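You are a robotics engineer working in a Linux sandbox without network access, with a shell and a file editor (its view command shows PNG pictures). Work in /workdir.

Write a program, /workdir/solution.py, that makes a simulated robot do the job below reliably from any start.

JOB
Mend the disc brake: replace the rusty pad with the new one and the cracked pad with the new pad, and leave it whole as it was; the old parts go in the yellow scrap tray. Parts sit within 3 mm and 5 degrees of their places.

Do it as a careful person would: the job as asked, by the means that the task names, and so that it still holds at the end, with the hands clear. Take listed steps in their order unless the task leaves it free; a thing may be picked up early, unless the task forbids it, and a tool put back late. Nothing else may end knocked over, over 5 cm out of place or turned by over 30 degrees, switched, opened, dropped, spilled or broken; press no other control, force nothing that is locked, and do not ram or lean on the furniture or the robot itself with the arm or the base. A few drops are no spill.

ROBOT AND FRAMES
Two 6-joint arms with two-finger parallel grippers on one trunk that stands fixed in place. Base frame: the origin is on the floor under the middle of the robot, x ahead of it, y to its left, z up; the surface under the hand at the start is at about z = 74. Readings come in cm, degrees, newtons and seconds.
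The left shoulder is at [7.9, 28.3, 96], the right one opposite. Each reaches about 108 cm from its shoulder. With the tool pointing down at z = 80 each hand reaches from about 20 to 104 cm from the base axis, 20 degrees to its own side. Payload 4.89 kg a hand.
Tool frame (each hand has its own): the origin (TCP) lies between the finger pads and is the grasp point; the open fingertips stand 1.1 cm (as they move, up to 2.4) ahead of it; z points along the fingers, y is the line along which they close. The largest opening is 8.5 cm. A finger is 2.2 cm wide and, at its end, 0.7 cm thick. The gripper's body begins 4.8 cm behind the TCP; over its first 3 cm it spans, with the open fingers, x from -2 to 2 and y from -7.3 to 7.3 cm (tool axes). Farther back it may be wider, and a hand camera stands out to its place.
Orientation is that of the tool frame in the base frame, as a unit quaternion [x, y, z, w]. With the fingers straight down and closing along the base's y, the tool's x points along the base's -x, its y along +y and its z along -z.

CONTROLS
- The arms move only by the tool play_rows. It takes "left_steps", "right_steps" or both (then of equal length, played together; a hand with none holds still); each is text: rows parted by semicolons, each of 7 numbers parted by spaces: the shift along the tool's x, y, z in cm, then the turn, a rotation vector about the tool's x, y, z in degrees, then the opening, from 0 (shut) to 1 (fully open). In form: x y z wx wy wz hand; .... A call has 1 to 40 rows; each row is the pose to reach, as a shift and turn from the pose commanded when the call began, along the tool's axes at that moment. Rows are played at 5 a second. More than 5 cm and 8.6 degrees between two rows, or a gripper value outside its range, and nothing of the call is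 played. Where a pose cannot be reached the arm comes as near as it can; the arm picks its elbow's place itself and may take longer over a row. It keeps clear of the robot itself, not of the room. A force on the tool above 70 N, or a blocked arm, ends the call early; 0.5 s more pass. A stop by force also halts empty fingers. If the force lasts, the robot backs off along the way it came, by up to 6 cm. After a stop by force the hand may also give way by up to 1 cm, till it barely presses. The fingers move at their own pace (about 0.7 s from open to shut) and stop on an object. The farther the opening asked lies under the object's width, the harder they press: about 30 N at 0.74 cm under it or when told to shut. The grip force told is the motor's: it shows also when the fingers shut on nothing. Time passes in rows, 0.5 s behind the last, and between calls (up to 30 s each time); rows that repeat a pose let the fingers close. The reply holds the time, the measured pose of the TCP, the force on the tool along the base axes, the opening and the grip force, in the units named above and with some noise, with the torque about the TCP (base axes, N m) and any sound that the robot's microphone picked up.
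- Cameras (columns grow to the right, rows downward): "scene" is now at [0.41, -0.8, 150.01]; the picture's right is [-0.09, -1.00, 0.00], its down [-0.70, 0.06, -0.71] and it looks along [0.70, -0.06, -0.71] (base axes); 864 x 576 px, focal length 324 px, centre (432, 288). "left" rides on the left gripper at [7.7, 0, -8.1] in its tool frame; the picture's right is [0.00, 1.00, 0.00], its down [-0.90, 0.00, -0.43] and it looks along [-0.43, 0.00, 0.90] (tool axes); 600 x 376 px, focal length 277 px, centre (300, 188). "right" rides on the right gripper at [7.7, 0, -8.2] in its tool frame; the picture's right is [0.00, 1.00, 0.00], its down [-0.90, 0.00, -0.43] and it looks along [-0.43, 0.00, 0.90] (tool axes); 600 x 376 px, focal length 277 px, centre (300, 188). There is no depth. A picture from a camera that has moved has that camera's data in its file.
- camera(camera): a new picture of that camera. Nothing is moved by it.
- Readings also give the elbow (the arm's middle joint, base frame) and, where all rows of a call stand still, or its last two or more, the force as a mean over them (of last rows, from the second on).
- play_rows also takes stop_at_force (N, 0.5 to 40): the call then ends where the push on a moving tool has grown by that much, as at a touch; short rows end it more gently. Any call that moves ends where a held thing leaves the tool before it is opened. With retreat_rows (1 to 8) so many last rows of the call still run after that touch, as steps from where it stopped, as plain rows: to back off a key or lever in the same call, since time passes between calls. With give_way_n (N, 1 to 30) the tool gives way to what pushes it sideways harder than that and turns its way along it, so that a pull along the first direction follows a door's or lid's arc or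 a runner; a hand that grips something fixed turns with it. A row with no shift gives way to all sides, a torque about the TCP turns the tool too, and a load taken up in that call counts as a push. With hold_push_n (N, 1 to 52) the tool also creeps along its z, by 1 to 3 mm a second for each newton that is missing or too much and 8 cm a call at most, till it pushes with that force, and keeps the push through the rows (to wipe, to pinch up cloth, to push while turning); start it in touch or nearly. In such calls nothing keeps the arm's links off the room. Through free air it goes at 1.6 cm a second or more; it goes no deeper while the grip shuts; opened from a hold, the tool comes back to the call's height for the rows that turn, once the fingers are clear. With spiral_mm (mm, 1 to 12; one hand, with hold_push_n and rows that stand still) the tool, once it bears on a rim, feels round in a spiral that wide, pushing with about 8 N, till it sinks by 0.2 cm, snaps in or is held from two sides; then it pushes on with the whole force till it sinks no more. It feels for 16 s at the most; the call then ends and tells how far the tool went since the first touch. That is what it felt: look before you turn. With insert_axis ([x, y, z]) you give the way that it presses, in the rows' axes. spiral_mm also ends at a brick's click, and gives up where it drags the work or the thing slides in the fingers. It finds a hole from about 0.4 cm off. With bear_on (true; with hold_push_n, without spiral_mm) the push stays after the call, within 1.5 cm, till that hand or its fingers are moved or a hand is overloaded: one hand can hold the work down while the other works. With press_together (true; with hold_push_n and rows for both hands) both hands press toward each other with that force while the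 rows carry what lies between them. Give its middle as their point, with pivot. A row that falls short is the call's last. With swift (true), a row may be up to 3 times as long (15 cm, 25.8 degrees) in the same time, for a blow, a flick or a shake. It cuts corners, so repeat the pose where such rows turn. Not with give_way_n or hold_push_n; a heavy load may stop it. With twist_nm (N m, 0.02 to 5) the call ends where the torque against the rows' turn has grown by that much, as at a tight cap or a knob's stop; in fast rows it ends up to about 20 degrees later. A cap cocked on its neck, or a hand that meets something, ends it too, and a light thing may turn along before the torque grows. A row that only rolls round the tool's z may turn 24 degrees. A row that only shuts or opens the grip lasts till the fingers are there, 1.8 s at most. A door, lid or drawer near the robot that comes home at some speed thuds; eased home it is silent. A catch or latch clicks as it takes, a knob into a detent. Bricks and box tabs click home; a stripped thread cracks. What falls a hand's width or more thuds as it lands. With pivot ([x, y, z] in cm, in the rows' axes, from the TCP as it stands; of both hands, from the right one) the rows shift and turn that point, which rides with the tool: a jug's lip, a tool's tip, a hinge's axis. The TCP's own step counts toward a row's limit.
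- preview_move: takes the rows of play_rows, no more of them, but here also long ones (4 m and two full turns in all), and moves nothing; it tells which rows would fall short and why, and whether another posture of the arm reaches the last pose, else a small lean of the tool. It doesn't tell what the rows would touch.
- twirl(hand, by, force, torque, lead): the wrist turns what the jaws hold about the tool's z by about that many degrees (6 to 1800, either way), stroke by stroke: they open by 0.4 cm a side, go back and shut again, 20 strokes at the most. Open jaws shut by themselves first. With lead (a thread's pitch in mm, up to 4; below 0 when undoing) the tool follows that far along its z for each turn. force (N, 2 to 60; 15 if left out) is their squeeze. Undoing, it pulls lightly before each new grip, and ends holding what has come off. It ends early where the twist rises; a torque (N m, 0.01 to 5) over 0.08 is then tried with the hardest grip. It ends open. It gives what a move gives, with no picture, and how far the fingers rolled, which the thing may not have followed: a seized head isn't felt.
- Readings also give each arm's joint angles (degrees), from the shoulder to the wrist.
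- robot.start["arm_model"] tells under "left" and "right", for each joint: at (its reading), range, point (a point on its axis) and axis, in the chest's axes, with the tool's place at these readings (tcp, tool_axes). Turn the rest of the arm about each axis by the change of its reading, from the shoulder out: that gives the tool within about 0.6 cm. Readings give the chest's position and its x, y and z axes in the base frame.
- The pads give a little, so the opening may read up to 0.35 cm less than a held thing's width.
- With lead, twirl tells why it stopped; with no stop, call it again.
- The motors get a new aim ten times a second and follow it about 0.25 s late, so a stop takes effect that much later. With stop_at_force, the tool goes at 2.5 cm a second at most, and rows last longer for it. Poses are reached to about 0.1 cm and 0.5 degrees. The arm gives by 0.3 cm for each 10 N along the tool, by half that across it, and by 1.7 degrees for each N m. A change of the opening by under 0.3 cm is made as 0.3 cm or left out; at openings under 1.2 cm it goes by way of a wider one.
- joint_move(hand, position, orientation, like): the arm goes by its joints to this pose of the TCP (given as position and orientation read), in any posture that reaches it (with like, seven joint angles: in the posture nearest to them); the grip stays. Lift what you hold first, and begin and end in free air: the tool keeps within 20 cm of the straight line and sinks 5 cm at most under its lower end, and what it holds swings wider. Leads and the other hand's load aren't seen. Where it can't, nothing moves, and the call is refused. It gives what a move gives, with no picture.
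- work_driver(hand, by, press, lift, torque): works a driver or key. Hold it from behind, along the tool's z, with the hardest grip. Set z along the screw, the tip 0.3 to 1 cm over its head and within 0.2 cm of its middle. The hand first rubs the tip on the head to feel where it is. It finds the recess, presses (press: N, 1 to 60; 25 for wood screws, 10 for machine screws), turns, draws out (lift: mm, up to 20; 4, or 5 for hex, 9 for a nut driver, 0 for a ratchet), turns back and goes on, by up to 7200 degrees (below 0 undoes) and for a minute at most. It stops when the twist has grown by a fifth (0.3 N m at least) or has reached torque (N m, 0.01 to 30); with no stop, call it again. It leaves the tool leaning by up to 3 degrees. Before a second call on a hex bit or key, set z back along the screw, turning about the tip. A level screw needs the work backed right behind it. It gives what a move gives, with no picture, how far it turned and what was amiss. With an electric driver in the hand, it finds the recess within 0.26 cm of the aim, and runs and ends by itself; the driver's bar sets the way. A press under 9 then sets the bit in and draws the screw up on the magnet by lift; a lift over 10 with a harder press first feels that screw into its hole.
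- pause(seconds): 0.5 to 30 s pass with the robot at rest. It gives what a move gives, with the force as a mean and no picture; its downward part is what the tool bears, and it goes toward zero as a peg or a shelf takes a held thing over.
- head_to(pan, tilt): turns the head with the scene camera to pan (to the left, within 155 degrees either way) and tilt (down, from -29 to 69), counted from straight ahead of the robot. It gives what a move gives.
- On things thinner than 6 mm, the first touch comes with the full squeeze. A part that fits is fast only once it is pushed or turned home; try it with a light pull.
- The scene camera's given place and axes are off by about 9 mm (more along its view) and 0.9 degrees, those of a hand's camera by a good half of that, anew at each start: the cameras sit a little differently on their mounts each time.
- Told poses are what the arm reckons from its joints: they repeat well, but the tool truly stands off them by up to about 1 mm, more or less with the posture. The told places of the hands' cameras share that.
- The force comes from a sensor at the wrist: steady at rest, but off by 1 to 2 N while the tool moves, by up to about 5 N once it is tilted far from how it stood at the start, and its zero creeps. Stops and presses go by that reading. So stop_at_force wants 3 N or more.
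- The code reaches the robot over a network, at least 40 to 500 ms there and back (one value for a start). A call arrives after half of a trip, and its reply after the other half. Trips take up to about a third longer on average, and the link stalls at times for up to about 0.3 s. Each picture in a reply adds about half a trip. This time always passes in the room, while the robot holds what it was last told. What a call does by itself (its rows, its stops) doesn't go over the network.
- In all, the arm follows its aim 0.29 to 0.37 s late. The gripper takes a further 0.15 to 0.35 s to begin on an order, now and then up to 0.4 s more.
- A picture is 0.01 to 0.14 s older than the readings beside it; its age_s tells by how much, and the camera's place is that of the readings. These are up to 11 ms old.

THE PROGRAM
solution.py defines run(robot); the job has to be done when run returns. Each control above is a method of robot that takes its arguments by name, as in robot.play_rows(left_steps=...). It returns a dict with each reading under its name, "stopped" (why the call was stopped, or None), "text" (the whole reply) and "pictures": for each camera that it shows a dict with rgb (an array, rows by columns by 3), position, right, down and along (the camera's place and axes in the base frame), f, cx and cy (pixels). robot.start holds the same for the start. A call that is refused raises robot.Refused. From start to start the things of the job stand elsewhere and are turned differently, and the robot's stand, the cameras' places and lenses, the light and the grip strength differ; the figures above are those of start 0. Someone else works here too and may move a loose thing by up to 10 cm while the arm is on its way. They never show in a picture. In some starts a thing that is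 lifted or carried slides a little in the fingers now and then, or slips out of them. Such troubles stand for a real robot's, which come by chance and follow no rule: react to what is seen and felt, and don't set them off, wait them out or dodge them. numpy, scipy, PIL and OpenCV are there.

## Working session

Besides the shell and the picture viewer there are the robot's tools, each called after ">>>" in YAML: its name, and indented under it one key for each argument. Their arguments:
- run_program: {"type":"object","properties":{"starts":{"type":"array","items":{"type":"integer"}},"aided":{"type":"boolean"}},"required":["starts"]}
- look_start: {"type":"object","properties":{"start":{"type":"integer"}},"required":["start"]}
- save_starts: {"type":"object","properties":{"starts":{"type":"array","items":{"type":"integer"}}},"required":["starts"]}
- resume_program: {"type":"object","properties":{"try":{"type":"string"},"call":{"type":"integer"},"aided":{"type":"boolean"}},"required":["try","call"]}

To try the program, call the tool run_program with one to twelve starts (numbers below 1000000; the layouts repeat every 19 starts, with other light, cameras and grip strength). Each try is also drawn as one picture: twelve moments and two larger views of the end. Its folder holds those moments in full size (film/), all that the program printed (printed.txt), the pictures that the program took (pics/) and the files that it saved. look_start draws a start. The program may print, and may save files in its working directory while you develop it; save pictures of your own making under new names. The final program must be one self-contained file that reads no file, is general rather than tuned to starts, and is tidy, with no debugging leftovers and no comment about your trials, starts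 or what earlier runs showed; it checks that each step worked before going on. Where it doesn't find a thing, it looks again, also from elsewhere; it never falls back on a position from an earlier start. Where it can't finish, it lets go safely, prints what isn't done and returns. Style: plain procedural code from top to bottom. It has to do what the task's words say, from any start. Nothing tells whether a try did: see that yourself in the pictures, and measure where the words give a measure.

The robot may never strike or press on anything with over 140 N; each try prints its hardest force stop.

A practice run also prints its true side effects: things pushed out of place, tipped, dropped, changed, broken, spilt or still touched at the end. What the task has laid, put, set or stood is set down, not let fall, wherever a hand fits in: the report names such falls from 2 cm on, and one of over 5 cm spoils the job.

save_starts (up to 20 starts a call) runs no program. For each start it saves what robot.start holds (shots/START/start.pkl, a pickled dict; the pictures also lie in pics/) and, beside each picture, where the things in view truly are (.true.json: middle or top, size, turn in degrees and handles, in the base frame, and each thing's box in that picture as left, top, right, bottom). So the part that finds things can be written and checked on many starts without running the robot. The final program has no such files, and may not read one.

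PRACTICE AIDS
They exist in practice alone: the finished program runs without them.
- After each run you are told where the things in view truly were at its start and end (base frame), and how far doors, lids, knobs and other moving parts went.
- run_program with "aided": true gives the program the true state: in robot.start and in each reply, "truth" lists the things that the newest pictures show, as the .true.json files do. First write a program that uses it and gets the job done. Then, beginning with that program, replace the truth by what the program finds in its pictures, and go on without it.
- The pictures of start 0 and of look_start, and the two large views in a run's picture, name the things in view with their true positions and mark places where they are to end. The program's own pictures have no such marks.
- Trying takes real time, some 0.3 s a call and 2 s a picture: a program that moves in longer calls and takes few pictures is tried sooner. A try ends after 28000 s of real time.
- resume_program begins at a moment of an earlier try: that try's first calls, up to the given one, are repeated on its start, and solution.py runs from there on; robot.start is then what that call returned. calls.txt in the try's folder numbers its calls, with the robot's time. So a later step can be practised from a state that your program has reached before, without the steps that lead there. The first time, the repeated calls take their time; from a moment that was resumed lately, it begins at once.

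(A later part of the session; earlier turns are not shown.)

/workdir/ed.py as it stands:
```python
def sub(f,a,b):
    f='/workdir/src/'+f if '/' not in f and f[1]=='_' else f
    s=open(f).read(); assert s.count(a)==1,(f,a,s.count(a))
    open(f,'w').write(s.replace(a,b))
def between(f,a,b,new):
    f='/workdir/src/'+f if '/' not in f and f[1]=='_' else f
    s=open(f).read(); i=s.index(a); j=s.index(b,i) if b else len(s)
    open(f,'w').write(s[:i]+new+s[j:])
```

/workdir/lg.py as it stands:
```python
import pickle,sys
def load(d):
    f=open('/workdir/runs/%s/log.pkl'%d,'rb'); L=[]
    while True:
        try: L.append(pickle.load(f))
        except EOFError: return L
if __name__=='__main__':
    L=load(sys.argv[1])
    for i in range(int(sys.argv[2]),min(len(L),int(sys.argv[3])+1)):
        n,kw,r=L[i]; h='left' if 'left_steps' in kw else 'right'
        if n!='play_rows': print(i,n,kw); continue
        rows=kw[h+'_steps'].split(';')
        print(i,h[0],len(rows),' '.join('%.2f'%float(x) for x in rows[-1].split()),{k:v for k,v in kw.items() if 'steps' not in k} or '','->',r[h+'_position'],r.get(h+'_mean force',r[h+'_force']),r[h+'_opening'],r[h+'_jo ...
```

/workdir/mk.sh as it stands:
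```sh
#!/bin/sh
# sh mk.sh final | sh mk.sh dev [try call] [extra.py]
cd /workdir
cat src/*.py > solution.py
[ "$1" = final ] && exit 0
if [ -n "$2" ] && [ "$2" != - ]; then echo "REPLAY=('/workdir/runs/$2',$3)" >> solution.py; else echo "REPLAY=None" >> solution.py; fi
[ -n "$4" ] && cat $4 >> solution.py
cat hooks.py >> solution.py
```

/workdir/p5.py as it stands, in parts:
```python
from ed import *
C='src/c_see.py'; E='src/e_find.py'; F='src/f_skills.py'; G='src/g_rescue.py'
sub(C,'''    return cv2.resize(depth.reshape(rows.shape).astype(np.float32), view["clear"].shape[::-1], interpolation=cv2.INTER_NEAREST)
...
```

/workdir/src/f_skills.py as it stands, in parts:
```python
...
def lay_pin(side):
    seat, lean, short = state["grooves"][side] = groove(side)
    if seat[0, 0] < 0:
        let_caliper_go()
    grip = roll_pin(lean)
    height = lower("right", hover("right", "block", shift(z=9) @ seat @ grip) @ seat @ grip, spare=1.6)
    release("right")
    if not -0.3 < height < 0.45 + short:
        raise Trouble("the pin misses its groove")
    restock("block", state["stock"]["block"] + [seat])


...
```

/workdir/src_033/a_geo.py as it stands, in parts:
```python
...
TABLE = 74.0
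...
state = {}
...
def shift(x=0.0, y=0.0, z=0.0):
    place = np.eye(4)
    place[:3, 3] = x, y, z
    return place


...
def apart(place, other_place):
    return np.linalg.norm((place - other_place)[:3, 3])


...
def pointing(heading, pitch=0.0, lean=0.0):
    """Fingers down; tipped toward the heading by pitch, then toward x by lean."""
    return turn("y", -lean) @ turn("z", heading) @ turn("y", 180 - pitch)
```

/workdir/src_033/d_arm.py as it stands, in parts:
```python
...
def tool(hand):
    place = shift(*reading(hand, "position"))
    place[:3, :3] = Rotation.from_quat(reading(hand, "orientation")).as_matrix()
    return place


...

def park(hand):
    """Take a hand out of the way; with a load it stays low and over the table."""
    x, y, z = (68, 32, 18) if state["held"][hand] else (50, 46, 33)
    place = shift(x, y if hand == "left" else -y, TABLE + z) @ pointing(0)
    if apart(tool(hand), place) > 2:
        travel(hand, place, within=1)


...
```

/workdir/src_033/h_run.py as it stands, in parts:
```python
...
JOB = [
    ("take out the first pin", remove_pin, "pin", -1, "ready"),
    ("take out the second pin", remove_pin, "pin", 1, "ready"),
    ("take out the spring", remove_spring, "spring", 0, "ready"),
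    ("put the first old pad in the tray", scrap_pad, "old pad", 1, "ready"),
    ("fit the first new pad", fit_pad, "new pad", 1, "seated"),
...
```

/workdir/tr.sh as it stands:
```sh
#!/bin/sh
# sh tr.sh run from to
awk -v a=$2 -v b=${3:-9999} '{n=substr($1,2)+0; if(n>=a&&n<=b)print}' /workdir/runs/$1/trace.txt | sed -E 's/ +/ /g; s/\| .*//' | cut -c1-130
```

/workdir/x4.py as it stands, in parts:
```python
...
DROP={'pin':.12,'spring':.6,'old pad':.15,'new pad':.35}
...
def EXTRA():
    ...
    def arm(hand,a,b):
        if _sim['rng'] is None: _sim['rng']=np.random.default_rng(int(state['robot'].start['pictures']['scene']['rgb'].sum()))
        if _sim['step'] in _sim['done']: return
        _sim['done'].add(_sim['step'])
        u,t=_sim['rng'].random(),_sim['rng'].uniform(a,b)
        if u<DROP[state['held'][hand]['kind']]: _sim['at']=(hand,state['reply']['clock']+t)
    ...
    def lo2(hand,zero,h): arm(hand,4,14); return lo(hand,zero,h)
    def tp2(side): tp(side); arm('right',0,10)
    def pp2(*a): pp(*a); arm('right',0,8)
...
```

>>> run_program:
  starts: [212,213,214,215,216,217,218,232,251,300,315,333]

```text
start 212: the program ran to its end; ended at 1108 s after 432 calls; force stops 0; side effects: none; picture: runs/034_start212/film.png
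truly, at the start (base frame, cm): red brake caliper middle [77.1, -4.9, 78.6], turned 94.0 degrees; new pad middle [81.5, 15.4, 78.9], turned 90.0 degrees; new pad middle [81.5, 9.6, 78.9], turned -90.0 degrees; pad spring middle [77.1, -4.9, 83.4], turned -86.0 degrees; pad pin middle [75.2, -5.8, 82.4], turned -86.0 degrees; pad pin middle [79.2, -5.5, 82.4], turned -86.0 degrees; rusty pad middle [77.0, -3.5, 81.1], turned 94.0 degrees; cracked pad middle [77.2, -6.3, 81.1], turned -86.0 degrees; yellow scrap tray top [75.4, -35.5, 74.4], turned -84.0 degrees; yellow scrap tray middle [75.4, -35.5, 75.5], turned -84.0 degrees; dowel pin middle [69.0, -57.0, 75.9], turned -90.0 degrees; relief plunger middle [74.0, -57.0, 75.6], turned -90.0 degrees; dowel pin middle [69.0, -61.0, 75.9], turned -90.0 degrees; relief spring middle [74.0, -61.0, 75.8], turned -90.0 degrees; drive gear middle [74.0, -65.5, 78.2], turned -90.0 degrees; idler spindle middle [69.0, -65.5, 76.2], turned -90.0 degrees
truly, at the end (base frame, cm): red brake caliper middle [77.3, -4.9, 78.6], turned 93.0 degrees; new pad middle [77.2, -3.5, 81.1], turned 94.0 degrees; new pad middle [77.4, -6.2, 81.1], turned -86.0 degrees; pad spring middle [77.3, -4.9, 83.4], turned -87.0 degrees; pad pin middle [75.4, -5.8, 82.4], turned -126.0 degrees; pad pin middle [79.4, -5.5, 82.4], turned -178.0 degrees; rusty pad middle [71.6, -36.0, 75.1], turned 97.0 degrees; cracked pad middle [79.4, -35.2, 75.1], turned 97.0 degrees; yellow scrap tray top [75.4, -35.5, 74.4], turned -84.0 degrees; dowel pin middle [69.0, -57.0, 75.9], turned -90.0 degrees; dowel pin middle [69.0, -61.0, 75.9], turned -90.0 degrees; relief plunger middle [74.0, -57.0, 75.6], turned -90.0 degrees; idler spindle middle [69.0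, -65.5, 76.2], turned -90.0 degrees; relief spring middle [74.0, -61.0, 75.8], turned -90.0 degrees; yellow scrap tray middle [75.4, -35.5, 75.5], turned -84.0 degrees; drive gear middle [74.0, -65.5, 78.2], turned -90.0 degrees
the brake is mended

start 213: the program ran to its end; ended at 2430 s after 755 calls; force stops 0; side effects: none; picture: runs/034_start213/film.png
truly, at the start (base frame, cm): red brake caliper middle [82.6, 3.1, 78.6], turned 96.0 degrees; new pad middle [81.5, 25.4, 78.9], turned 90.0 degrees; new pad middle [81.5, 19.6, 78.9], turned -90.0 degrees; pad spring middle [82.6, 3.1, 83.4], turned -84.0 degrees; pad pin middle [80.6, 2.1, 82.4], turned -84.0 degrees; pad pin middle [84.6, 2.5, 82.4], turned -84.0 degrees; rusty pad middle [82.4, 4.5, 81.1], turned 96.0 degrees; cracked pad middle [82.7, 1.7, 81.1], turned -84.0 degrees; yellow scrap tray top [70.6, -19.9, 74.4], turned -90.0 degrees; yellow scrap tray middle [70.6, -19.9, 75.5], turned -90.0 degrees; dowel pin middle [69.0, -47.0, 75.9], turned -90.0 degrees; relief plunger middle [74.0, -47.0, 75.6], turned -90.0 degrees; dowel pin middle [69.0, -51.0, 75.9], turned -90.0 degrees; relief spring middle [74.0, -51.0, 75.8], turned -90.0 degrees
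truly, at the end (base frame, cm): red brake caliper middle [82.6, 3.1, 78.6], turned 107.0 degrees; new pad middle [82.5, 4.4, 81.1], turned 95.0 degrees; new pad middle [82.8, 1.7, 81.1], turned -84.0 degrees; pad spring middle [82.7, 3.1, 83.4], turned -84.0 degrees; pad pin middle [69.0, -7.7, 75.9], turned -1.0 degrees; pad pin middle [72.9, -48.1, 76.0], turned 166.0 degrees; rusty pad middle [66.8, -20.2, 75.1], turned 90.0 degrees; cracked pad middle [74.4, -20.1, 75.1], turned -89.0 degrees; yellow scrap tray top [70.6, -19.9, 74.4], turned -90.0 degrees; dowel pin middle [69.0, -47.0, 75.9], turned -90.0 degrees; dowel pin middle [69.0, -51.0, 75.9], turned -94.0 degrees; idler spindle middle [69.0, -55.5, 76.2], turned -90.0 degrees; drive gear middle [74.0, -55.5, 78.2], turned -90.0 degrees; relief plunger middle [74.0, -47.0, 75.6], turned -90.0 degrees; relief spring middle [74.0, -51.0, 75.8], turned -90.0 degrees
take out the first pin: the pin misses its groove
put back the second pin: the pin slipped out of the fingers
while fetching the pin: the pin can't be gripped where it lies
while fetching the pin: the pin can't be gripped where it lies
while fetching the pin: the pin can't be gripped where it lies
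while fetching the pin: the pin can't be gripped where it lies
while fetching the pin: the pin can't be gripped where it lies
while fetching the pin: the pin can't be gripped where it lies
while fetching the pin: no arm has the reach and the room to put the pin right
while fetching the pin: no arm has the reach and the room to put the pin right
not done: put back the second pin; put back the first pin

start 214: the program ran to its end; ended at 1051 s after 445 calls; force stops 0; side effects: none; picture: runs/034_start214/film.png
truly, at the start (base frame, cm): red brake caliper middle [83.4, -0.9, 78.6], turned 112.0 degrees; new pad middle [81.5, 20.4, 78.9], turned 90.0 degrees; new pad middle [81.5, 14.6, 78.9], turned -90.0 degrees; pad spring middle [83.4, -0.9, 83.4], turned -68.0 degrees; pad pin middle [81.8, -2.4, 82.4], turned -68.0 degrees; rusty pad middle [82.9, 0.4, 81.1], turned 112.0 degrees; cracked pad middle [83.9, -2.2, 81.1], turned -68.0 degrees; yellow scrap tray top [73.0, -28.1, 74.4], turned -89.0 degrees; yellow scrap tray middle [73.0, -28.1, 75.5], turned -89.0 degrees; dowel pin middle [69.0, -52.0, 75.9], turned -90.0 degrees; relief plunger middle [74.0, -52.0, 75.6], turned -90.0 degrees; dowel pin middle [69.0, -56.0, 75.9], turned -90.0 degrees
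truly, at the end (base frame, cm): red brake caliper middle [83.5, -0.9, 78.6], turned 111.0 degrees; new pad middle [83.0, 0.3, 81.1], turned 112.0 degrees; new pad middle [84.0, -2.1, 81.1], turned -68.0 degrees; pad spring middle [83.5, -0.9, 83.4], turned -68.0 degrees; pad pin middle [81.9, -2.3, 82.4], turned 22.0 degrees; pad pin middle [85.7, -0.8, 82.4], turned 25.0 degrees; rusty pad middle [69.1, -28.7, 75.1], turned 89.0 degrees; cracked pad middle [76.8, -28.6, 75.1], turned 89.0 degrees; yellow scrap tray top [73.0, -28.1, 74.4], turned -89.0 degrees; dowel pin middle [69.0, -52.0, 75.9], turned -90.0 degrees; dowel pin middle [69.0, -56.0, 75.9], turned -90.0 degrees; idler spindle middle [69.0, -60.5, 76.2], turned -90.0 degrees; relief spring middle [74.0, -56.0, 75.8], turned -90.0 degrees; drive gear middle [74.0, -60.5, 78.2], turned -90.0 degrees; yellow scrap tray middle [73.0, -28.1, 75.5], turned -89.0 degrees
the brake is mended

start 215: the program ran to its end; ended at 1134 s after 446 calls; force stops 0; side effects: none; picture: runs/034_start215/film.png
truly, at the start (base frame, cm): red brake caliper middle [84.4, 11.5, 78.6], turned 71.0 degrees; new pad middle [86.5, 30.4, 78.9], turned 90.0 degrees; new pad middle [86.5, 24.6, 78.9], turned -90.0 degrees; pad spring middle [84.4, 11.5, 83.4], turned -109.0 degrees; pad pin middle [82.3, 11.4, 82.4], turned -109.0 degrees; pad pin middle [86.0, 10.2, 82.4], turned -109.0 degrees; rusty pad middle [84.9, 12.8, 81.1], turned 71.0 degrees; cracked pad middle [84.0, 10.2, 81.1], turned -109.0 degrees; yellow scrap tray top [86.2, -21.8, 74.4], turned -94.0 degrees; dowel pin middle [74.0, -42.0, 75.9], turned -90.0 degrees; yellow scrap tray middle [86.2, -21.8, 75.5], turned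 -94.0 degrees; relief plunger middle [79.0, -42.0, 75.6], turned -90.0 degrees; dowel pin middle [74.0, -46.0, 75.9], turned -90.0 degrees; relief spring middle [79.0, -46.0, 75.8], turned -90.0 degrees; idler spindle middle [74.0, -50.5, 76.2], turned -90.0 degrees; drive gear middle [79.0, -50.5, 78.2], turned -90.0 degrees
truly, at the end (base frame, cm): red brake caliper middle [84.7, 11.7, 78.6], turned 71.0 degrees; new pad middle [85.2, 13.0, 81.1], turned 71.0 degrees; new pad middle [84.2, 10.4, 81.1], turned -108.0 degrees; pad spring middle [84.8, 11.7, 83.4], turned -108.0 degrees; pad pin middle [82.6, 11.6, 82.4], turned 160.0 degrees; pad pin middle [86.4, 10.3, 82.4], turned -17.0 degrees; rusty pad middle [82.4, -22.1, 75.1], turned -107.0 degrees; cracked pad middle [90.2, -20.7, 75.1], turned 71.0 degrees; yellow scrap tray top [86.2, -21.8, 74.4], turned -94.0 degrees; idler spindle middle [74.0, -50.5, 76.2], turned -90.0 degrees; dowel pin middle [74.0, -42.0, 75.9], turned -90.0 degrees; drive gear middle [79.0, -50.5, 78.2], turned -90.0 degrees
the brake is mended

start 216: the program ran to its end; ended at 1088 s after 438 calls; force stops 0; side effects: none; picture: runs/034_start216/film.png
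truly, at the start (base frame, cm): red brake caliper middle [85.5, 15.6, 78.6], turned 83.0 degrees; new pad middle [81.5, 35.4, 78.9], turned 90.0 degrees; new pad middle [81.5, 29.6, 78.9], turned -90.0 degrees; pad spring middle [85.5, 15.6, 83.4], turned -97.0 degrees; pad pin middle [83.5, 15.0, 82.4], turned -97.0 degrees; pad pin middle [87.4, 14.6, 82.4], turned -97.0 degrees; rusty pad middle [85.7, 17.0, 81.1], turned 83.0 degrees; cracked pad middle [85.4, 14.2, 81.1], turned -97.0 degrees; yellow scrap tray top [84.6, -10.0, 74.4], turned -71.0 degrees; dowel pin middle [69.0, -37.0, 75.9], turned -90.0 degrees
truly, at the end (base frame, cm): red brake caliper middle [85.8, 15.8, 78.6], turned 83.0 degrees; new pad middle [86.0, 17.2, 81.1], turned 83.0 degrees; new pad middle [85.7, 14.3, 81.1], turned -97.0 degrees; pad spring middle [85.8, 15.7, 83.4], turned -97.0 degrees; pad pin middle [83.8, 15.2, 82.4], turned -5.0 degrees; pad pin middle [87.7, 14.7, 82.4], turned -5.0 degrees; rusty pad middle [81.1, -11.8, 75.1], turned 109.0 degrees; cracked pad middle [88.6, -9.3, 75.1], turned 109.0 degrees; yellow scrap tray top [84.6, -10.0, 74.4], turned -71.0 degrees; idler spindle middle [69.0, -45.5, 76.2], turned -90.0 degrees; dowel pin middle [69.0, -37.0, 75.9], turned -90.0 degrees; drive gear middle [74.0, -45.5, 78.2], turned -90.0 degrees; relief plunger middle [74.0, -37.0, 75.6], turned -90.0 degrees
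the brake is mended

start 217: the program ran to its end; ended at 1163 s after 436 calls; force stops 0; side effects: none; picture: runs/034_start217/film.png
truly, at the start (base frame, cm): red brake caliper middle [83.5, -9.7, 78.6], turned 53.0 degrees; new pad middle [81.5, 15.4, 78.9], turned 90.0 degrees; new pad middle [81.5, 9.6, 78.9], turned -90.0 degrees; pad spring middle [83.5, -9.7, 83.4], turned -127.0 degrees; pad pin middle [81.4, -9.1, 82.4], turned -127.0 degrees; pad pin middle [84.6, -11.5, 82.4], turned -127.0 degrees; rusty pad middle [84.3, -8.6, 81.1], turned 53.0 degrees; cracked pad middle [82.7, -10.8, 81.1], turned -127.0 degrees; yellow scrap tray top [85.2, -35.4, 74.4], turned -99.0 degrees; yellow scrap tray middle [85.2, -35.4, 75.5], turned -99.0 degrees; dowel pin middle [69.0, -57.0, 75.9], turned -90.0 degrees; relief plunger middle [74.0, -57.0, 75.6], turned -90.0 degrees; dowel pin middle [69.0, -61.0, 75.9], turned -90.0 degrees; relief spring middle [74.0, -61.0, 75.8], turned -90.0 degrees; drive gear middle [74.0, -65.5, 78.2], turned -90.0 degrees; idler spindle middle [69.0, -65.5, 76.2], turned -90.0 degrees
truly, at the end (base frame, cm): red brake caliper middle [83.8, -9.6, 78.6], turned 53.0 degrees; new pad middle [84.6, -8.6, 81.1], turned 53.0 degrees; new pad middle [82.9, -10.7, 81.1], turned -127.0 degrees; pad spring middle [83.8, -9.6, 83.4], turned -127.0 degrees; pad pin middle [81.7, -9.0, 82.4], turned -35.0 degrees; pad pin middle [84.9, -11.5, 82.4], turned -36.0 degrees; rusty pad middle [81.3, -34.9, 75.1], turned -92.0 degrees; cracked pad middle [89.0, -35.7, 75.1], turned 93.0 degrees; yellow scrap tray top [85.2, -35.4, 74.4], turned -99.0 degrees; dowel pin middle [69.0, -57.0, 75.9],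 turned -90.0 degrees; dowel pin middle [69.0, -61.0, 75.9], turned -90.0 degrees; relief plunger middle [74.0, -57.0, 75.6], turned -90.0 degrees; idler spindle middle [69.0, -65.5, 76.2], turned -90.0 degrees; relief spring middle [74.0, -61.0, 75.8], turned -90.0 degrees; drive gear middle [74.0, -65.5, 78.2], turned -90.0 degrees
the brake is mended

start 218: the program ran to its end; ended at 1191 s after 446 calls; force stops 0; side effects: none; picture: runs/034_start218/film.png
truly, at the start (base frame, cm): red brake caliper middle [85.7, 13.9, 78.6], turned 47.0 degrees; new pad middle [86.5, 35.4, 78.9], turned 90.0 degrees; new pad middle [86.5, 29.6, 78.9], turned -90.0 degrees; pad spring middle [85.7, 13.9, 83.4], turned -133.0 degrees; pad pin middle [83.7, 14.7, 82.4], turned -133.0 degrees; pad pin middle [86.6, 12.0, 82.4], turned -133.0 degrees; rusty pad middle [86.6, 14.9, 81.1], turned 47.0 degrees; cracked pad middle [84.7, 12.9, 81.1], turned -133.0 degrees; yellow scrap tray top [80.3, -16.5, 74.4], turned -76.0 degrees; dowel pin middle [74.0, -37.0, 75.9], turned -90.0 degrees; yellow scrap tray middle [80.3, -16.5, 75.5], turned -76.0 degrees; dowel pin middle [74.0, -41.0, 75.9], turned -90.0 degrees; relief plunger middle [79.0, -37.0, 75.6], turned -90.0 degrees; relief spring middle [79.0, -41.0, 75.8], turned -90.0 degrees; idler spindle middle [74.0, -45.5, 76.2], turned -90.0 degrees; drive gear middle [79.0, -45.5, 78.2], turned -90.0 degrees
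truly, at the end (base frame, cm): red brake caliper middle [86.0, 13.9, 78.6], turned 49.0 degrees; new pad middle [87.0, 14.9, 81.1], turned 47.0 degrees; new pad middle [85.1, 12.9, 81.1], turned -133.0 degrees; pad spring middle [86.0, 14.0, 83.4], turned -133.0 degrees; pad pin middle [84.0, 14.8, 82.4], turned 136.0 degrees; pad pin middle [86.9, 12.0, 82.4], turned 135.0 degrees; rusty pad middle [76.6, -18.0, 75.1], turned 104.0 degrees; cracked pad middle [84.3, -16.3, 75.1], turned -76.0 degrees; yellow scrap tray top [80.3, -16.5, 74.4], turned -76.0 degrees; idler spindle middle [74.0, -45.5, 76.2], turned -90.0 degrees; dowel pin middle [74.0, -37.0, 75.9], turned -90.0 degrees; drive gear middle [79.0, -45.5, 78.2], turned -90.0 degrees; relief spring middle [79.0, -41.0, 75.8], turned -90.0 degrees; relief plunger middle [79.0, -37.0, 75.6], turned -90.0 degrees
the brake is mended

start 232: the program ran to its end; ended at 1263 s after 460 calls; force stops 0; side effects: none; picture: runs/034_start232/film.png
truly, at the start (base frame, cm): red brake caliper middle [82.6, 3.1, 78.6], turned 96.0 degrees; new pad middle [81.5, 25.4, 78.9], turned 90.0 degrees; new pad middle [81.5, 19.6, 78.9], turned -90.0 degrees; pad spring middle [82.6, 3.1, 83.4], turned -84.0 degrees; pad pin middle [80.6, 2.1, 82.4], turned -84.0 degrees; rusty pad middle [82.4, 4.5, 81.1], turned 96.0 degrees; cracked pad middle [82.7, 1.7, 81.1], turned -84.0 degrees; yellow scrap tray top [70.6, -19.9, 74.4], turned -90.0 degrees; yellow scrap tray middle [70.6, -19.9, 75.5], turned -90.0 degrees; dowel pin middle [69.0, -47.0, 75.9], turned -90.0 degrees; relief plunger middle [74.0, -47.0, 75.6], turned -90.0 degrees; dowel pin middle [69.0, -51.0, 75.9], turned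 -90.0 degrees; relief spring middle [74.0, -51.0, 75.8], turned -90.0 degrees; idler spindle middle [69.0, -55.5, 76.2], turned -90.0 degrees; drive gear middle [74.0, -55.5, 78.2], turned -90.0 degrees
truly, at the end (base frame, cm): red brake caliper middle [82.8, 3.2, 78.6], turned 96.0 degrees; new pad middle [82.7, 4.6, 81.1], turned 96.0 degrees; new pad middle [83.0, 1.8, 81.1], turned -84.0 degrees; pad spring middle [82.9, 3.2, 83.4], turned -84.0 degrees; pad pin middle [80.9, 2.2, 82.4], turned 8.0 degrees; pad pin middle [84.9, 2.6, 82.4], turned 8.0 degrees; rusty pad middle [66.7, -20.2, 75.1], turned 90.0 degrees; cracked pad middle [74.4, -20.1, 75.1], turned 91.0 degrees; yellow scrap tray top [70.6, -19.9, 74.4], turned -90.0 degrees; dowel pin middle [69.0, -51.0, 75.9], turned -90.0 degrees; idler spindle middle [69.0, -55.5, 76.2], turned -90.0 degrees; drive gear middle [74.0, -55.5, 78.2], turned -90.0 degrees; relief spring middle [74.0, -51.0, 75.8], turned -90.0 degrees
the brake is mended

start 251: the program ran to its end; ended at 1202 s after 445 calls; force stops 0; side effects: none; picture: runs/034_start251/film.png
truly, at the start (base frame, cm): red brake caliper middle [82.6, 3.1, 78.6], turned 96.0 degrees; new pad middle [81.5, 25.4, 78.9], turned 90.0 degrees; new pad middle [81.5, 19.6, 78.9], turned -90.0 degrees; pad spring middle [82.6, 3.1, 83.4], turned -84.0 degrees; pad pin middle [80.6, 2.1, 82.4], turned -84.0 degrees; rusty pad middle [82.4, 4.5, 81.1], turned 96.0 degrees; cracked pad middle [82.7, 1.7, 81.1], turned -84.0 degrees; yellow scrap tray top [70.6, -19.9, 74.4], turned -90.0 degrees; yellow scrap tray middle [70.6, -19.9, 75.5], turned -90.0 degrees; dowel pin middle [69.0, -47.0, 75.9], turned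 -90.0 degrees; relief plunger middle [74.0, -47.0, 75.6], turned -90.0 degrees
truly, at the end (base frame, cm): red brake caliper middle [82.7, 3.1, 78.6], turned 95.0 degrees; new pad middle [82.5, 4.5, 81.1], turned 96.0 degrees; new pad middle [82.8, 1.7, 81.1], turned -84.0 degrees; pad spring middle [82.7, 3.2, 83.4], turned -85.0 degrees; pad pin middle [80.8, 2.1, 82.4], turned 11.0 degrees; pad pin middle [84.8, 2.5, 82.4], turned -175.0 degrees; rusty pad middle [66.5, -21.5, 75.1], turned 89.0 degrees; cracked pad middle [74.4, -21.1, 75.1], turned -91.0 degrees; yellow scrap tray top [70.6, -19.9, 74.4], turned -90.0 degrees; dowel pin middle [69.0, -51.0, 75.9], turned -90.0 degrees; idler spindle middle [69.0, -55.5, 76.2], turned -90.0 degrees; drive gear middle [74.0, -55.5, 78.2], turned -90.0 degrees
the brake is mended

start 300: the program ran to its end; ended at 1079 s after 436 calls; force stops 0; side effects: none; picture: runs/034_start300/film.png
truly, at the start (base frame, cm): red brake caliper middle [87.5, 10.9, 78.6], turned 94.0 degrees; new pad middle [86.5, 30.4, 78.9], turned 90.0 degrees; new pad middle [86.5, 24.6, 78.9], turned -90.0 degrees; pad spring middle [87.5, 10.9, 83.4], turned -86.0 degrees; pad pin middle [85.6, 10.0, 82.4], turned -86.0 degrees; pad pin middle [89.6, 10.2, 82.4], turned -86.0 degrees; rusty pad middle [87.4, 12.3, 81.1], turned 94.0 degrees; yellow scrap tray top [84.2, -21.2, 74.4], turned -84.0 degrees
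truly, at the end (base frame, cm): red brake caliper middle [87.9, 10.9, 78.6], turned 95.0 degrees; new pad middle [87.8, 12.4, 81.1], turned 94.0 degrees; new pad middle [87.9, 9.5, 81.1], turned -86.0 degrees; pad spring middle [87.9, 10.9, 83.4], turned -86.0 degrees; pad pin middle [85.9, 10.0, 82.4], turned 5.0 degrees; pad pin middle [89.9, 10.3, 82.4], turned -178.0 degrees; rusty pad middle [80.2, -21.9, 75.1], turned -83.0 degrees; cracked pad middle [88.4, -20.8, 75.1], turned 97.0 degrees; yellow scrap tray top [84.2, -21.2, 74.4], turned -84.0 degrees; drive gear middle [79.0, -50.5, 78.2], turned -90.0 degrees
the brake is mended

start 315: the program ran to its end; ended at 1117 s after 430 calls; force stops 0; side effects: none; picture: runs/034_start315/film.png
truly, at the start (base frame, cm): red brake caliper middle [85.0, 5.3, 78.6], turned 105.0 degrees; new pad middle [81.5, 25.4, 78.9], turned 90.0 degrees; new pad middle [81.5, 19.6, 78.9], turned -90.0 degrees; pad spring middle [85.0, 5.3, 83.4], turned -75.0 degrees; pad pin middle [83.3, 4.0, 82.4], turned -75.0 degrees; pad pin middle [87.2, 5.1, 82.4], turned -75.0 degrees; rusty pad middle [84.7, 6.7, 81.1], turned 105.0 degrees; cracked pad middle [85.4, 4.0, 81.1], turned -75.0 degrees; yellow scrap tray top [82.2, -22.4, 74.4], turned -80.0 degrees; dowel pin middle [69.0, -47.0, 75.9], turned -90.0 degrees; yellow scrap tray middle [82.2, -22.4, 75.5], turned -80.0 degrees; relief plunger middle [74.0, -47.0, 75.6], turned -90.0 degrees; dowel pin middle [69.0, -51.0, 75.9], turned -90.0 degrees
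truly, at the end (base frame, cm): red brake caliper middle [85.2, 5.4, 78.6], turned 103.0 degrees; new pad middle [84.8, 6.6, 81.1], turned 105.0 degrees; new pad middle [85.5, 4.0, 81.1], turned -75.0 degrees; pad spring middle [85.2, 5.4, 83.4], turned -75.0 degrees; pad pin middle [83.5, 4.1, 82.4], turned -165.0 degrees; pad pin middle [87.3, 5.2, 82.4], turned -166.0 degrees; rusty pad middle [78.4, -23.3, 75.1], turned -81.0 degrees; cracked pad middle [86.0, -21.9, 75.1], turned 99.0 degrees; yellow scrap tray top [82.2, -22.4, 74.4], turned -80.0 degrees; dowel pin middle [69.0, -47.0, 75.9], turned -90.0 degrees; dowel pin middle [69.0, -51.0, 75.9], turned -90.0 degrees; idler spindle middle [69.0, -55.5, 76.2], turned -90.0 degrees; drive gear middle [74.0, -55.5, 78.2], turned -90.0 degrees; relief spring middle [74.0, -51.0, 75.8], turned -90.0 degrees
the brake is mended

start 333: the program ran to its end; ended at 1228 s after 441 calls; force stops 0; side effects: none; picture: runs/034_start333/film.png
truly, at the start (base frame, cm): red brake caliper middle [78.7, 11.4, 78.6], turned 84.0 degrees; new pad middle [81.5, 30.4, 78.9], turned 90.0 degrees; new pad middle [81.5, 24.6, 78.9], turned -90.0 degrees; pad spring middle [78.7, 11.4, 83.4], turned -96.0 degrees; pad pin middle [76.7, 10.8, 82.4], turned -96.0 degrees; pad pin middle [80.7, 10.4, 82.4], turned -96.0 degrees; rusty pad middle [78.9, 12.7, 81.1], turned 84.0 degrees; cracked pad middle [78.6, 10.0, 81.1], turned -96.0 degrees; yellow scrap tray top [84.2, -24.4, 74.4], turned -105.0 degrees; dowel pin middle [69.0, -42.0, 75.9], turned -90.0 degrees; dowel pin middle [69.0, -46.0, 75.9], turned -90.0 degrees; relief spring middle [74.0, -46.0, 75.8], turned -90.0 degrees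; yellow scrap tray middle [84.2, -24.4, 75.5], turned -105.0 degrees; idler spindle middle [69.0, -50.5, 76.2], turned -90.0 degrees
truly, at the end (base frame, cm): red brake caliper middle [79.1, 11.6, 78.6], turned 84.0 degrees; new pad middle [79.2, 13.0, 81.1], turned 84.0 degrees; new pad middle [78.9, 10.2, 81.1], turned -96.0 degrees; pad spring middle [79.1, 11.6, 83.4], turned -96.0 degrees; pad pin middle [77.0, 11.0, 82.4], turned 173.0 degrees; pad pin middle [81.0, 10.6, 82.4], turned 173.0 degrees; rusty pad middle [88.1, -25.1, 75.1], turned -105.0 degrees; cracked pad middle [80.7, -22.9, 75.1], turned 75.0 degrees; yellow scrap tray top [84.2, -24.4, 74.4], turned -105.0 degrees; idler spindle middle [69.0, -50.5, 76.2], turned -90.0 degrees; dowel pin middle [69.0, -42.0, 75.9], turned -90.0 degrees; drive gear middle [74.0, -50.5, 78.2], turned -90.0 degrees
the brake is mended
```

View /workdir/runs/034_start213/film.png

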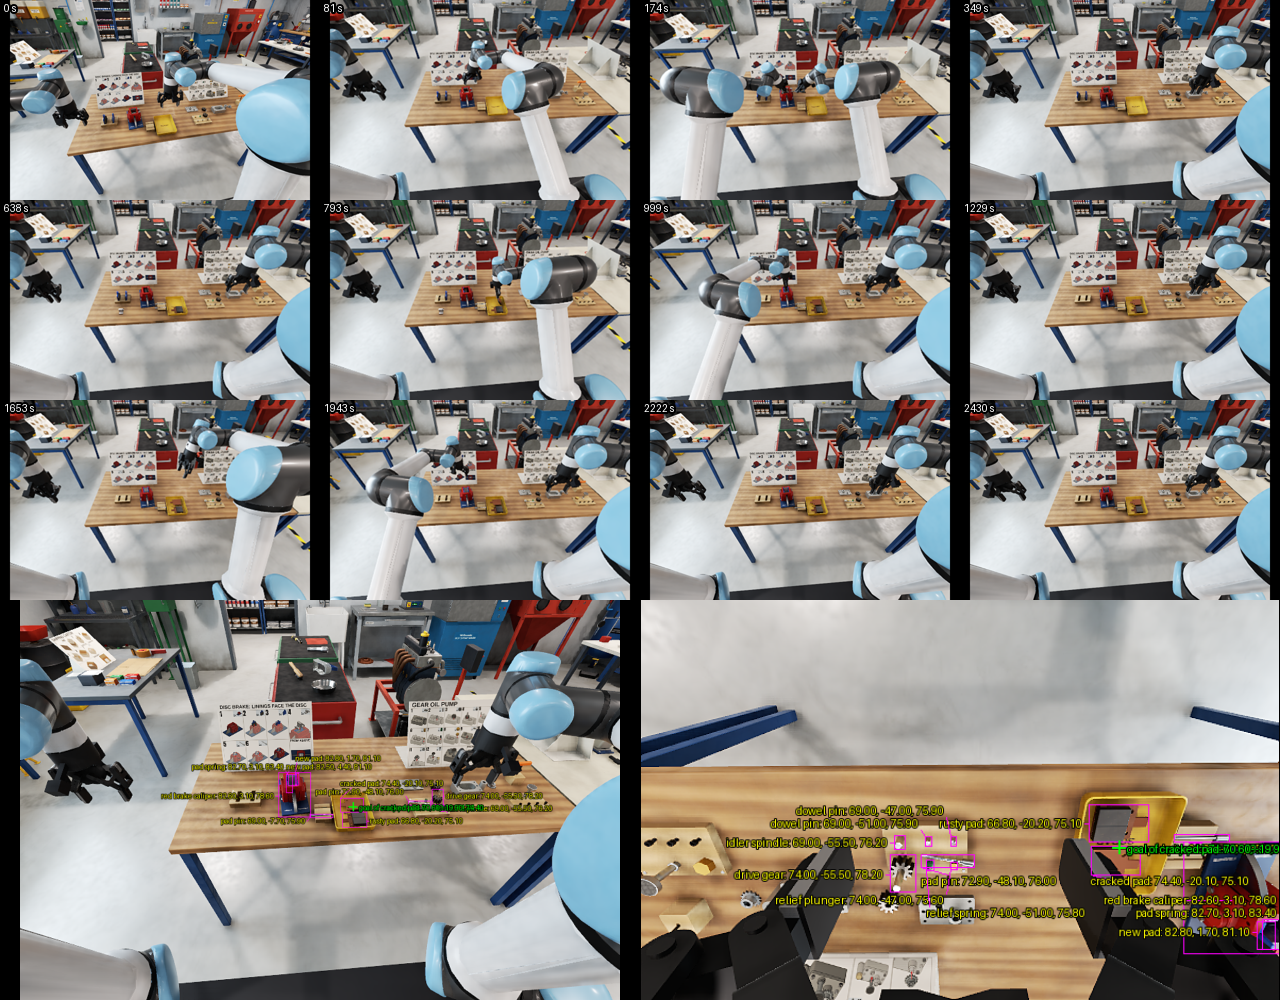

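```bash
cd /workdir; cp solution.py final_034.py; ls runs/034_start213 runs/034_start213/pics | head -20; ls runs/034_start213/pics | wc -l; head -3 runs/034_start213/calls.txt | cut -c1-300; sed -n '375,412p' runs/034_start213/calls.txt | cut -c1-200
```

```text
runs/034_start213:
calls.txt
film
film.png
pics
printed.txt
solution.py

runs/034_start213/pics:
000_left.json
000_left.png
000_right.json
000_right.png
000_scene.json
000_scene.png
005_scene.json
005_scene.png
008_left.json
008_left.png
010_left.json
394
1 3.6 s play_rows
2 6.6 s play_rows
3 8.1 s head_to
375 1073.0 s play_rows
376 1075.2 s play_rows
377 1078.0 s play_rows
378 1080.0 s play_rows
379 1081.8 s play_rows
380 1087.8 s play_rows
381 1088.8 s play_rows
382 1092.6 s play_rows
383 1093.9 s head_to
384 1094.3 s camera
385 1097.9 s play_rows
386 1101.7 s play_rows
387 1102.0 s camera
388 1107.2 s play_rows
389 1107.5 s camera
390 1112.7 s play_rows
391 1117.7 s play_rows
392 1118.1 s camera
393 1127.1 s play_rows
394 1127.5 s camera
395 1132.7 s play_rows
396 1133.0 s camera
397 1138.1 s play_rows
398 1143.1 s play_rows
399 1143.5 s camera
400 1150.0 s play_rows
401 1152.6 s play_rows
402 1154.6 s play_rows
403 1156.8 s play_rows
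404 1161.4 s play_rows
405 1164.6 s play_rows
406 1166.2 s play_rows
407 1172.5 s play_rows
408 1173.9 s head_to
409 1174.2 s camera
410 1177.9 s play_rows
411 1181.6 s play_rows
412 1182.0 s camera
```

```bash
cd /workdir; cat > x7.py <<'EOF'

# dev only: give up after two rescue rounds
def EXTRA():
    G=globals(); fp=G['fetch_pin']; n=[0]
    def fp2(side):
        n[0]+=1
        return 'lost' if n[0]>4 else fp(side)
    G['fetch_pin']=fp2
EOF
sh mk.sh dev - - x7.py
```

```text
(no output)
```

>>> run_program:
  starts: [213]
  aided: true

```text
start 213: the program ran to its end; ended at 1470 s after 525 calls; force stops 0; side effects: none; picture: runs/035_start213/film.png
truly, at the start (base frame, cm): red brake caliper middle [82.6, 3.1, 78.6], turned 96.0 degrees; new pad middle [81.5, 25.4, 78.9], turned 90.0 degrees; new pad middle [81.5, 19.6, 78.9], turned -90.0 degrees; pad spring middle [82.6, 3.1, 83.4], turned -84.0 degrees; pad pin middle [80.6, 2.1, 82.4], turned -84.0 degrees; pad pin middle [84.6, 2.5, 82.4], turned -84.0 degrees; rusty pad middle [82.4, 4.5, 81.1], turned 96.0 degrees; cracked pad middle [82.7, 1.7, 81.1], turned -84.0 degrees; yellow scrap tray top [70.6, -19.9, 74.4], turned -90.0 degrees; yellow scrap tray middle [70.6, -19.9, 75.5], turned -90.0 degrees; dowel pin middle [69.0, -47.0, 75.9], turned -90.0 degrees; relief plunger middle [74.0, -47.0, 75.6], turned -90.0 degrees; dowel pin middle [69.0, -51.0, 75.9], turned -90.0 degrees; relief spring middle [74.0, -51.0, 75.8], turned -90.0 degrees
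truly, at the end (base frame, cm): red brake caliper middle [82.7, 3.1, 78.6], turned 98.0 degrees; new pad middle [82.7, 4.5, 81.1], turned 96.0 degrees; new pad middle [82.9, 1.7, 81.1], turned -85.0 degrees; pad spring middle [82.8, 3.1, 83.4], turned -84.0 degrees; pad pin middle [80.8, 2.2, 82.4], turned 6.0 degrees; pad pin middle [84.8, 2.5, 82.4], turned -174.0 degrees; rusty pad middle [66.7, -20.1, 75.1], turned 94.0 degrees; cracked pad middle [74.8, -20.2, 75.1], turned -86.0 degrees; yellow scrap tray top [70.6, -19.9, 74.4], turned -90.0 degrees; idler spindle middle [69.0, -55.5, 76.2], turned -90.0 degrees; drive gear middle [74.0, -55.5, 78.2], turned -90.0 degrees
put back the second pin: the pin slipped out of the fingers
#401   inhand pad pin [ 0.35 -0.41 -2.13] 51.0 30
#403   inhand pad pin [ 0.29 -0.45 -2.15] 59.0 30
#406   inhand pad pin [-0.7  -0.46 -2.02] -70.0 62
the brake is mended
#525 end t=1470 real 1636
```

```bash
cd /workdir; sh tr.sh 035_start213 368 412 | grep -v refine | cut -c1-150; python lg.py 035_start213 374 383 | cut -c1-200; grep -n "lower\|inhand" runs/035_start213/trace.txt | head -4; sed -n '60,112p' runs/034_start213/calls.txt | tr '\n' ';' | sed 's/play_rows/p/g'
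```

```text
#372 inhand pad pin [ 0.02 0.13 -0.04] 3.0 90
#372 sight right caliper True 
#374 TROUBLE in push_pin the pin slipped out of the fingers
#374 == recover pin 1 0 t=1054
#374 == fetch_pin 1 t=1054
#374 == find_part pin t=1054
#381 changed_spots [[86.0, -8.0], [86.0, -1.0], [79.0, -3.0], [76.0, -10.0], [93.0, 2.0], [80.0, 4.0], [72.0, -4.0]]
#389 hunt pin n3 r7 1.34 [86.77 -5.53 75.47] sl24 nov1 err 0.58 true pad pin tilt 95
#389 == pick_pin 1 t=1103
#395 move r [ 4.83 -13.08 2.83] o2.59 F[-0.9 -4.2 -0.4] T [ 0.52 0.01 -0.14] 
#396 close_on True right w1.2 slant41 o1.21 off [ 0.05 -0.04 0.01]
#398 move r [ 4.26 -11.05 3.98] o1.21 F[-0.2 -4.8 -2.9] T [ 0.54 -0. -0.1 ] 
#398 == locate right tray t=1139
#401 inhand pad pin [ 0.35 -0.41 -2.13] 51.0 30
#401 sight right tray True 
#401 == locate right block t=1148
#403 inhand pad pin [ 0.29 -0.45 -2.15] 59.0 30
#403 sight right block True 
#403 == lay_pin 1 t=1151
#406 inhand pad pin [-0.7 -0.46 -2.02] -70.0 62
#406 sight right block True 
#408 move r [-10.47 -7.05 2.04] o1.15 F[0.3 1.9 1.6] T [-0.13 0.05 -0.1 ] STOP
#408 lower 0.15
#410 == take_pin 1 t=1173
374 r 5 0.61 1.00 2.91 -0.16 -0.02 -0.28 0.00  -> [85.09, -9.84, 84.95] [-0.2, -3.1, -1.6] 0.0  stopped in row 3 (right hand): the held thing left the tool; the commanded pose is now the measured one 
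375 r 2 -2.25 -1.64 -3.88 0.00 -0.00 -0.00 0.00  -> [85.09, -9.79, 89.72] [-0.8, -2.5, -2.2] 0.0   
376 r 29 13.33 30.32 -41.76 10.21 39.25 97.60 0.00  -> [50.02, -46.09, 107.1] [0.06, -0.13, -1.15] 0.0   
377 l 13 -1.31 1.13 -3.61 -0.00 -0.00 0.00 0.00  -> [85.63, 3.74, 86.82] [-0.7, -0.2, -1.2] 0.0   
378 l 2 -0.95 0.75 -2.65 0.00 0.00 -0.00 0.00  -> [85.68, 3.73, 89.73] [-0.6, 0.0, -1.6] 0.0   
379 l 25 34.27 -26.29 -38.63 -2.55 26.86 -86.07 0.00  -> [49.86, 45.94, 106.93] [0.29, -0.53, -0.38] 0.0   
380 head_to {'pan': -5, 'tilt': 45}
381 camera {'camera': 'scene'}
382 r 6 0.00 0.00 0.00 0.00 0.00 0.00 1.00  -> [50.04, -46.06, 107.1] [0.1, -0.4, -1.05] 8.51   
383 r 23 -33.95 37.40 13.14 -2.04 -9.75 -23.08 1.00  -> [83.94, -8.63, 93.89] [-0.55, -0.98, -1.35] 8.51   
87:#83   inhand pad pin [0.14 0.14 0.1 ] -1.0 91
92:#85   lower 0.42
126:#132   inhand pad pin [ 0.08  0.12 -0.05] 2.0 89
131:#134   lower 0.68
60 157.6 s p;61 159.4 s p;62 161.8 s p;63 164.2 s p;64 166.6 s p;65 168.9 s p;66 171.3 s p;67 173.7 s p;68 176.1 s p;69 178.5 s p;70 180.9 s p;71 184.1 s p;72 187.3 s p;73 190.5 s p;74 192.6 s p;75 197.0 s p;76 199.6 s p;77 201.6 s p;78 205.1 s p;79 206.5 s p;80 212.5 s p;81 214.9 s p;82 220.9 s p;83 226.9 s p;84 228.9 s p;85 229.2 s camera;86 232.1 s p;87 235.9 s p;88 238.5 s p;89 240.8 s p;90 242.6 s p;91 249.0 s p;92 250.4 s head_to;93 250.8 s camera;94 254.4 s p;95 259.6 s p;96 260.0 s camera;97 265.2 s p;98 265.5 s camera;99 270.7 s p;100 275.7 s p;101 276.0 s camera;102 283.1 s p;103 286.7 s p;104 288.4 s p;105 290.9 s p;106 296.8 s p;107 299.6 s p;108 301.1 s p;109 304.5 s p;110 306.3 s p;111 313.1 s p;112 313.5 s camera;
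```

```bash
cd /workdir; cat > p6.py <<'EOF'
from ed import *
D='src/d_arm.py'; F='src/f_skills.py'
between(D,'def park(hand):','    if apart(tool(hand), place) > 2:','''def park(hand):
    """Take a hand out of the way; with a load it stays low and close to the work."""
    place = shift(50, 46 if hand == "left" else -46, TABLE + 33) @ pointing(0)
    if state["held"][hand]:
        place = state["bench"] @ shift(-8, 10 if hand == "left" else -41, 18) @ pointing(0)
''')
sub(F,"-0.3 < height < 0.45 + short","-0.3 < height < 0.55 + short")
EOF
python p6.py; cat > x8.py <<'EOF'

# dev only: pins out and back in, with drops
exec(open('/workdir/x4.py').read().replace('def EXTRA','def EXTRA4').replace("arm('right',0,10)","arm('right',0,14)"))
DROP['pin']=.5
def EXTRA():
    EXTRA4(); del JOB[2:8]
EOF
sh mk.sh dev - - x8.py
```

```text
(no output)
```

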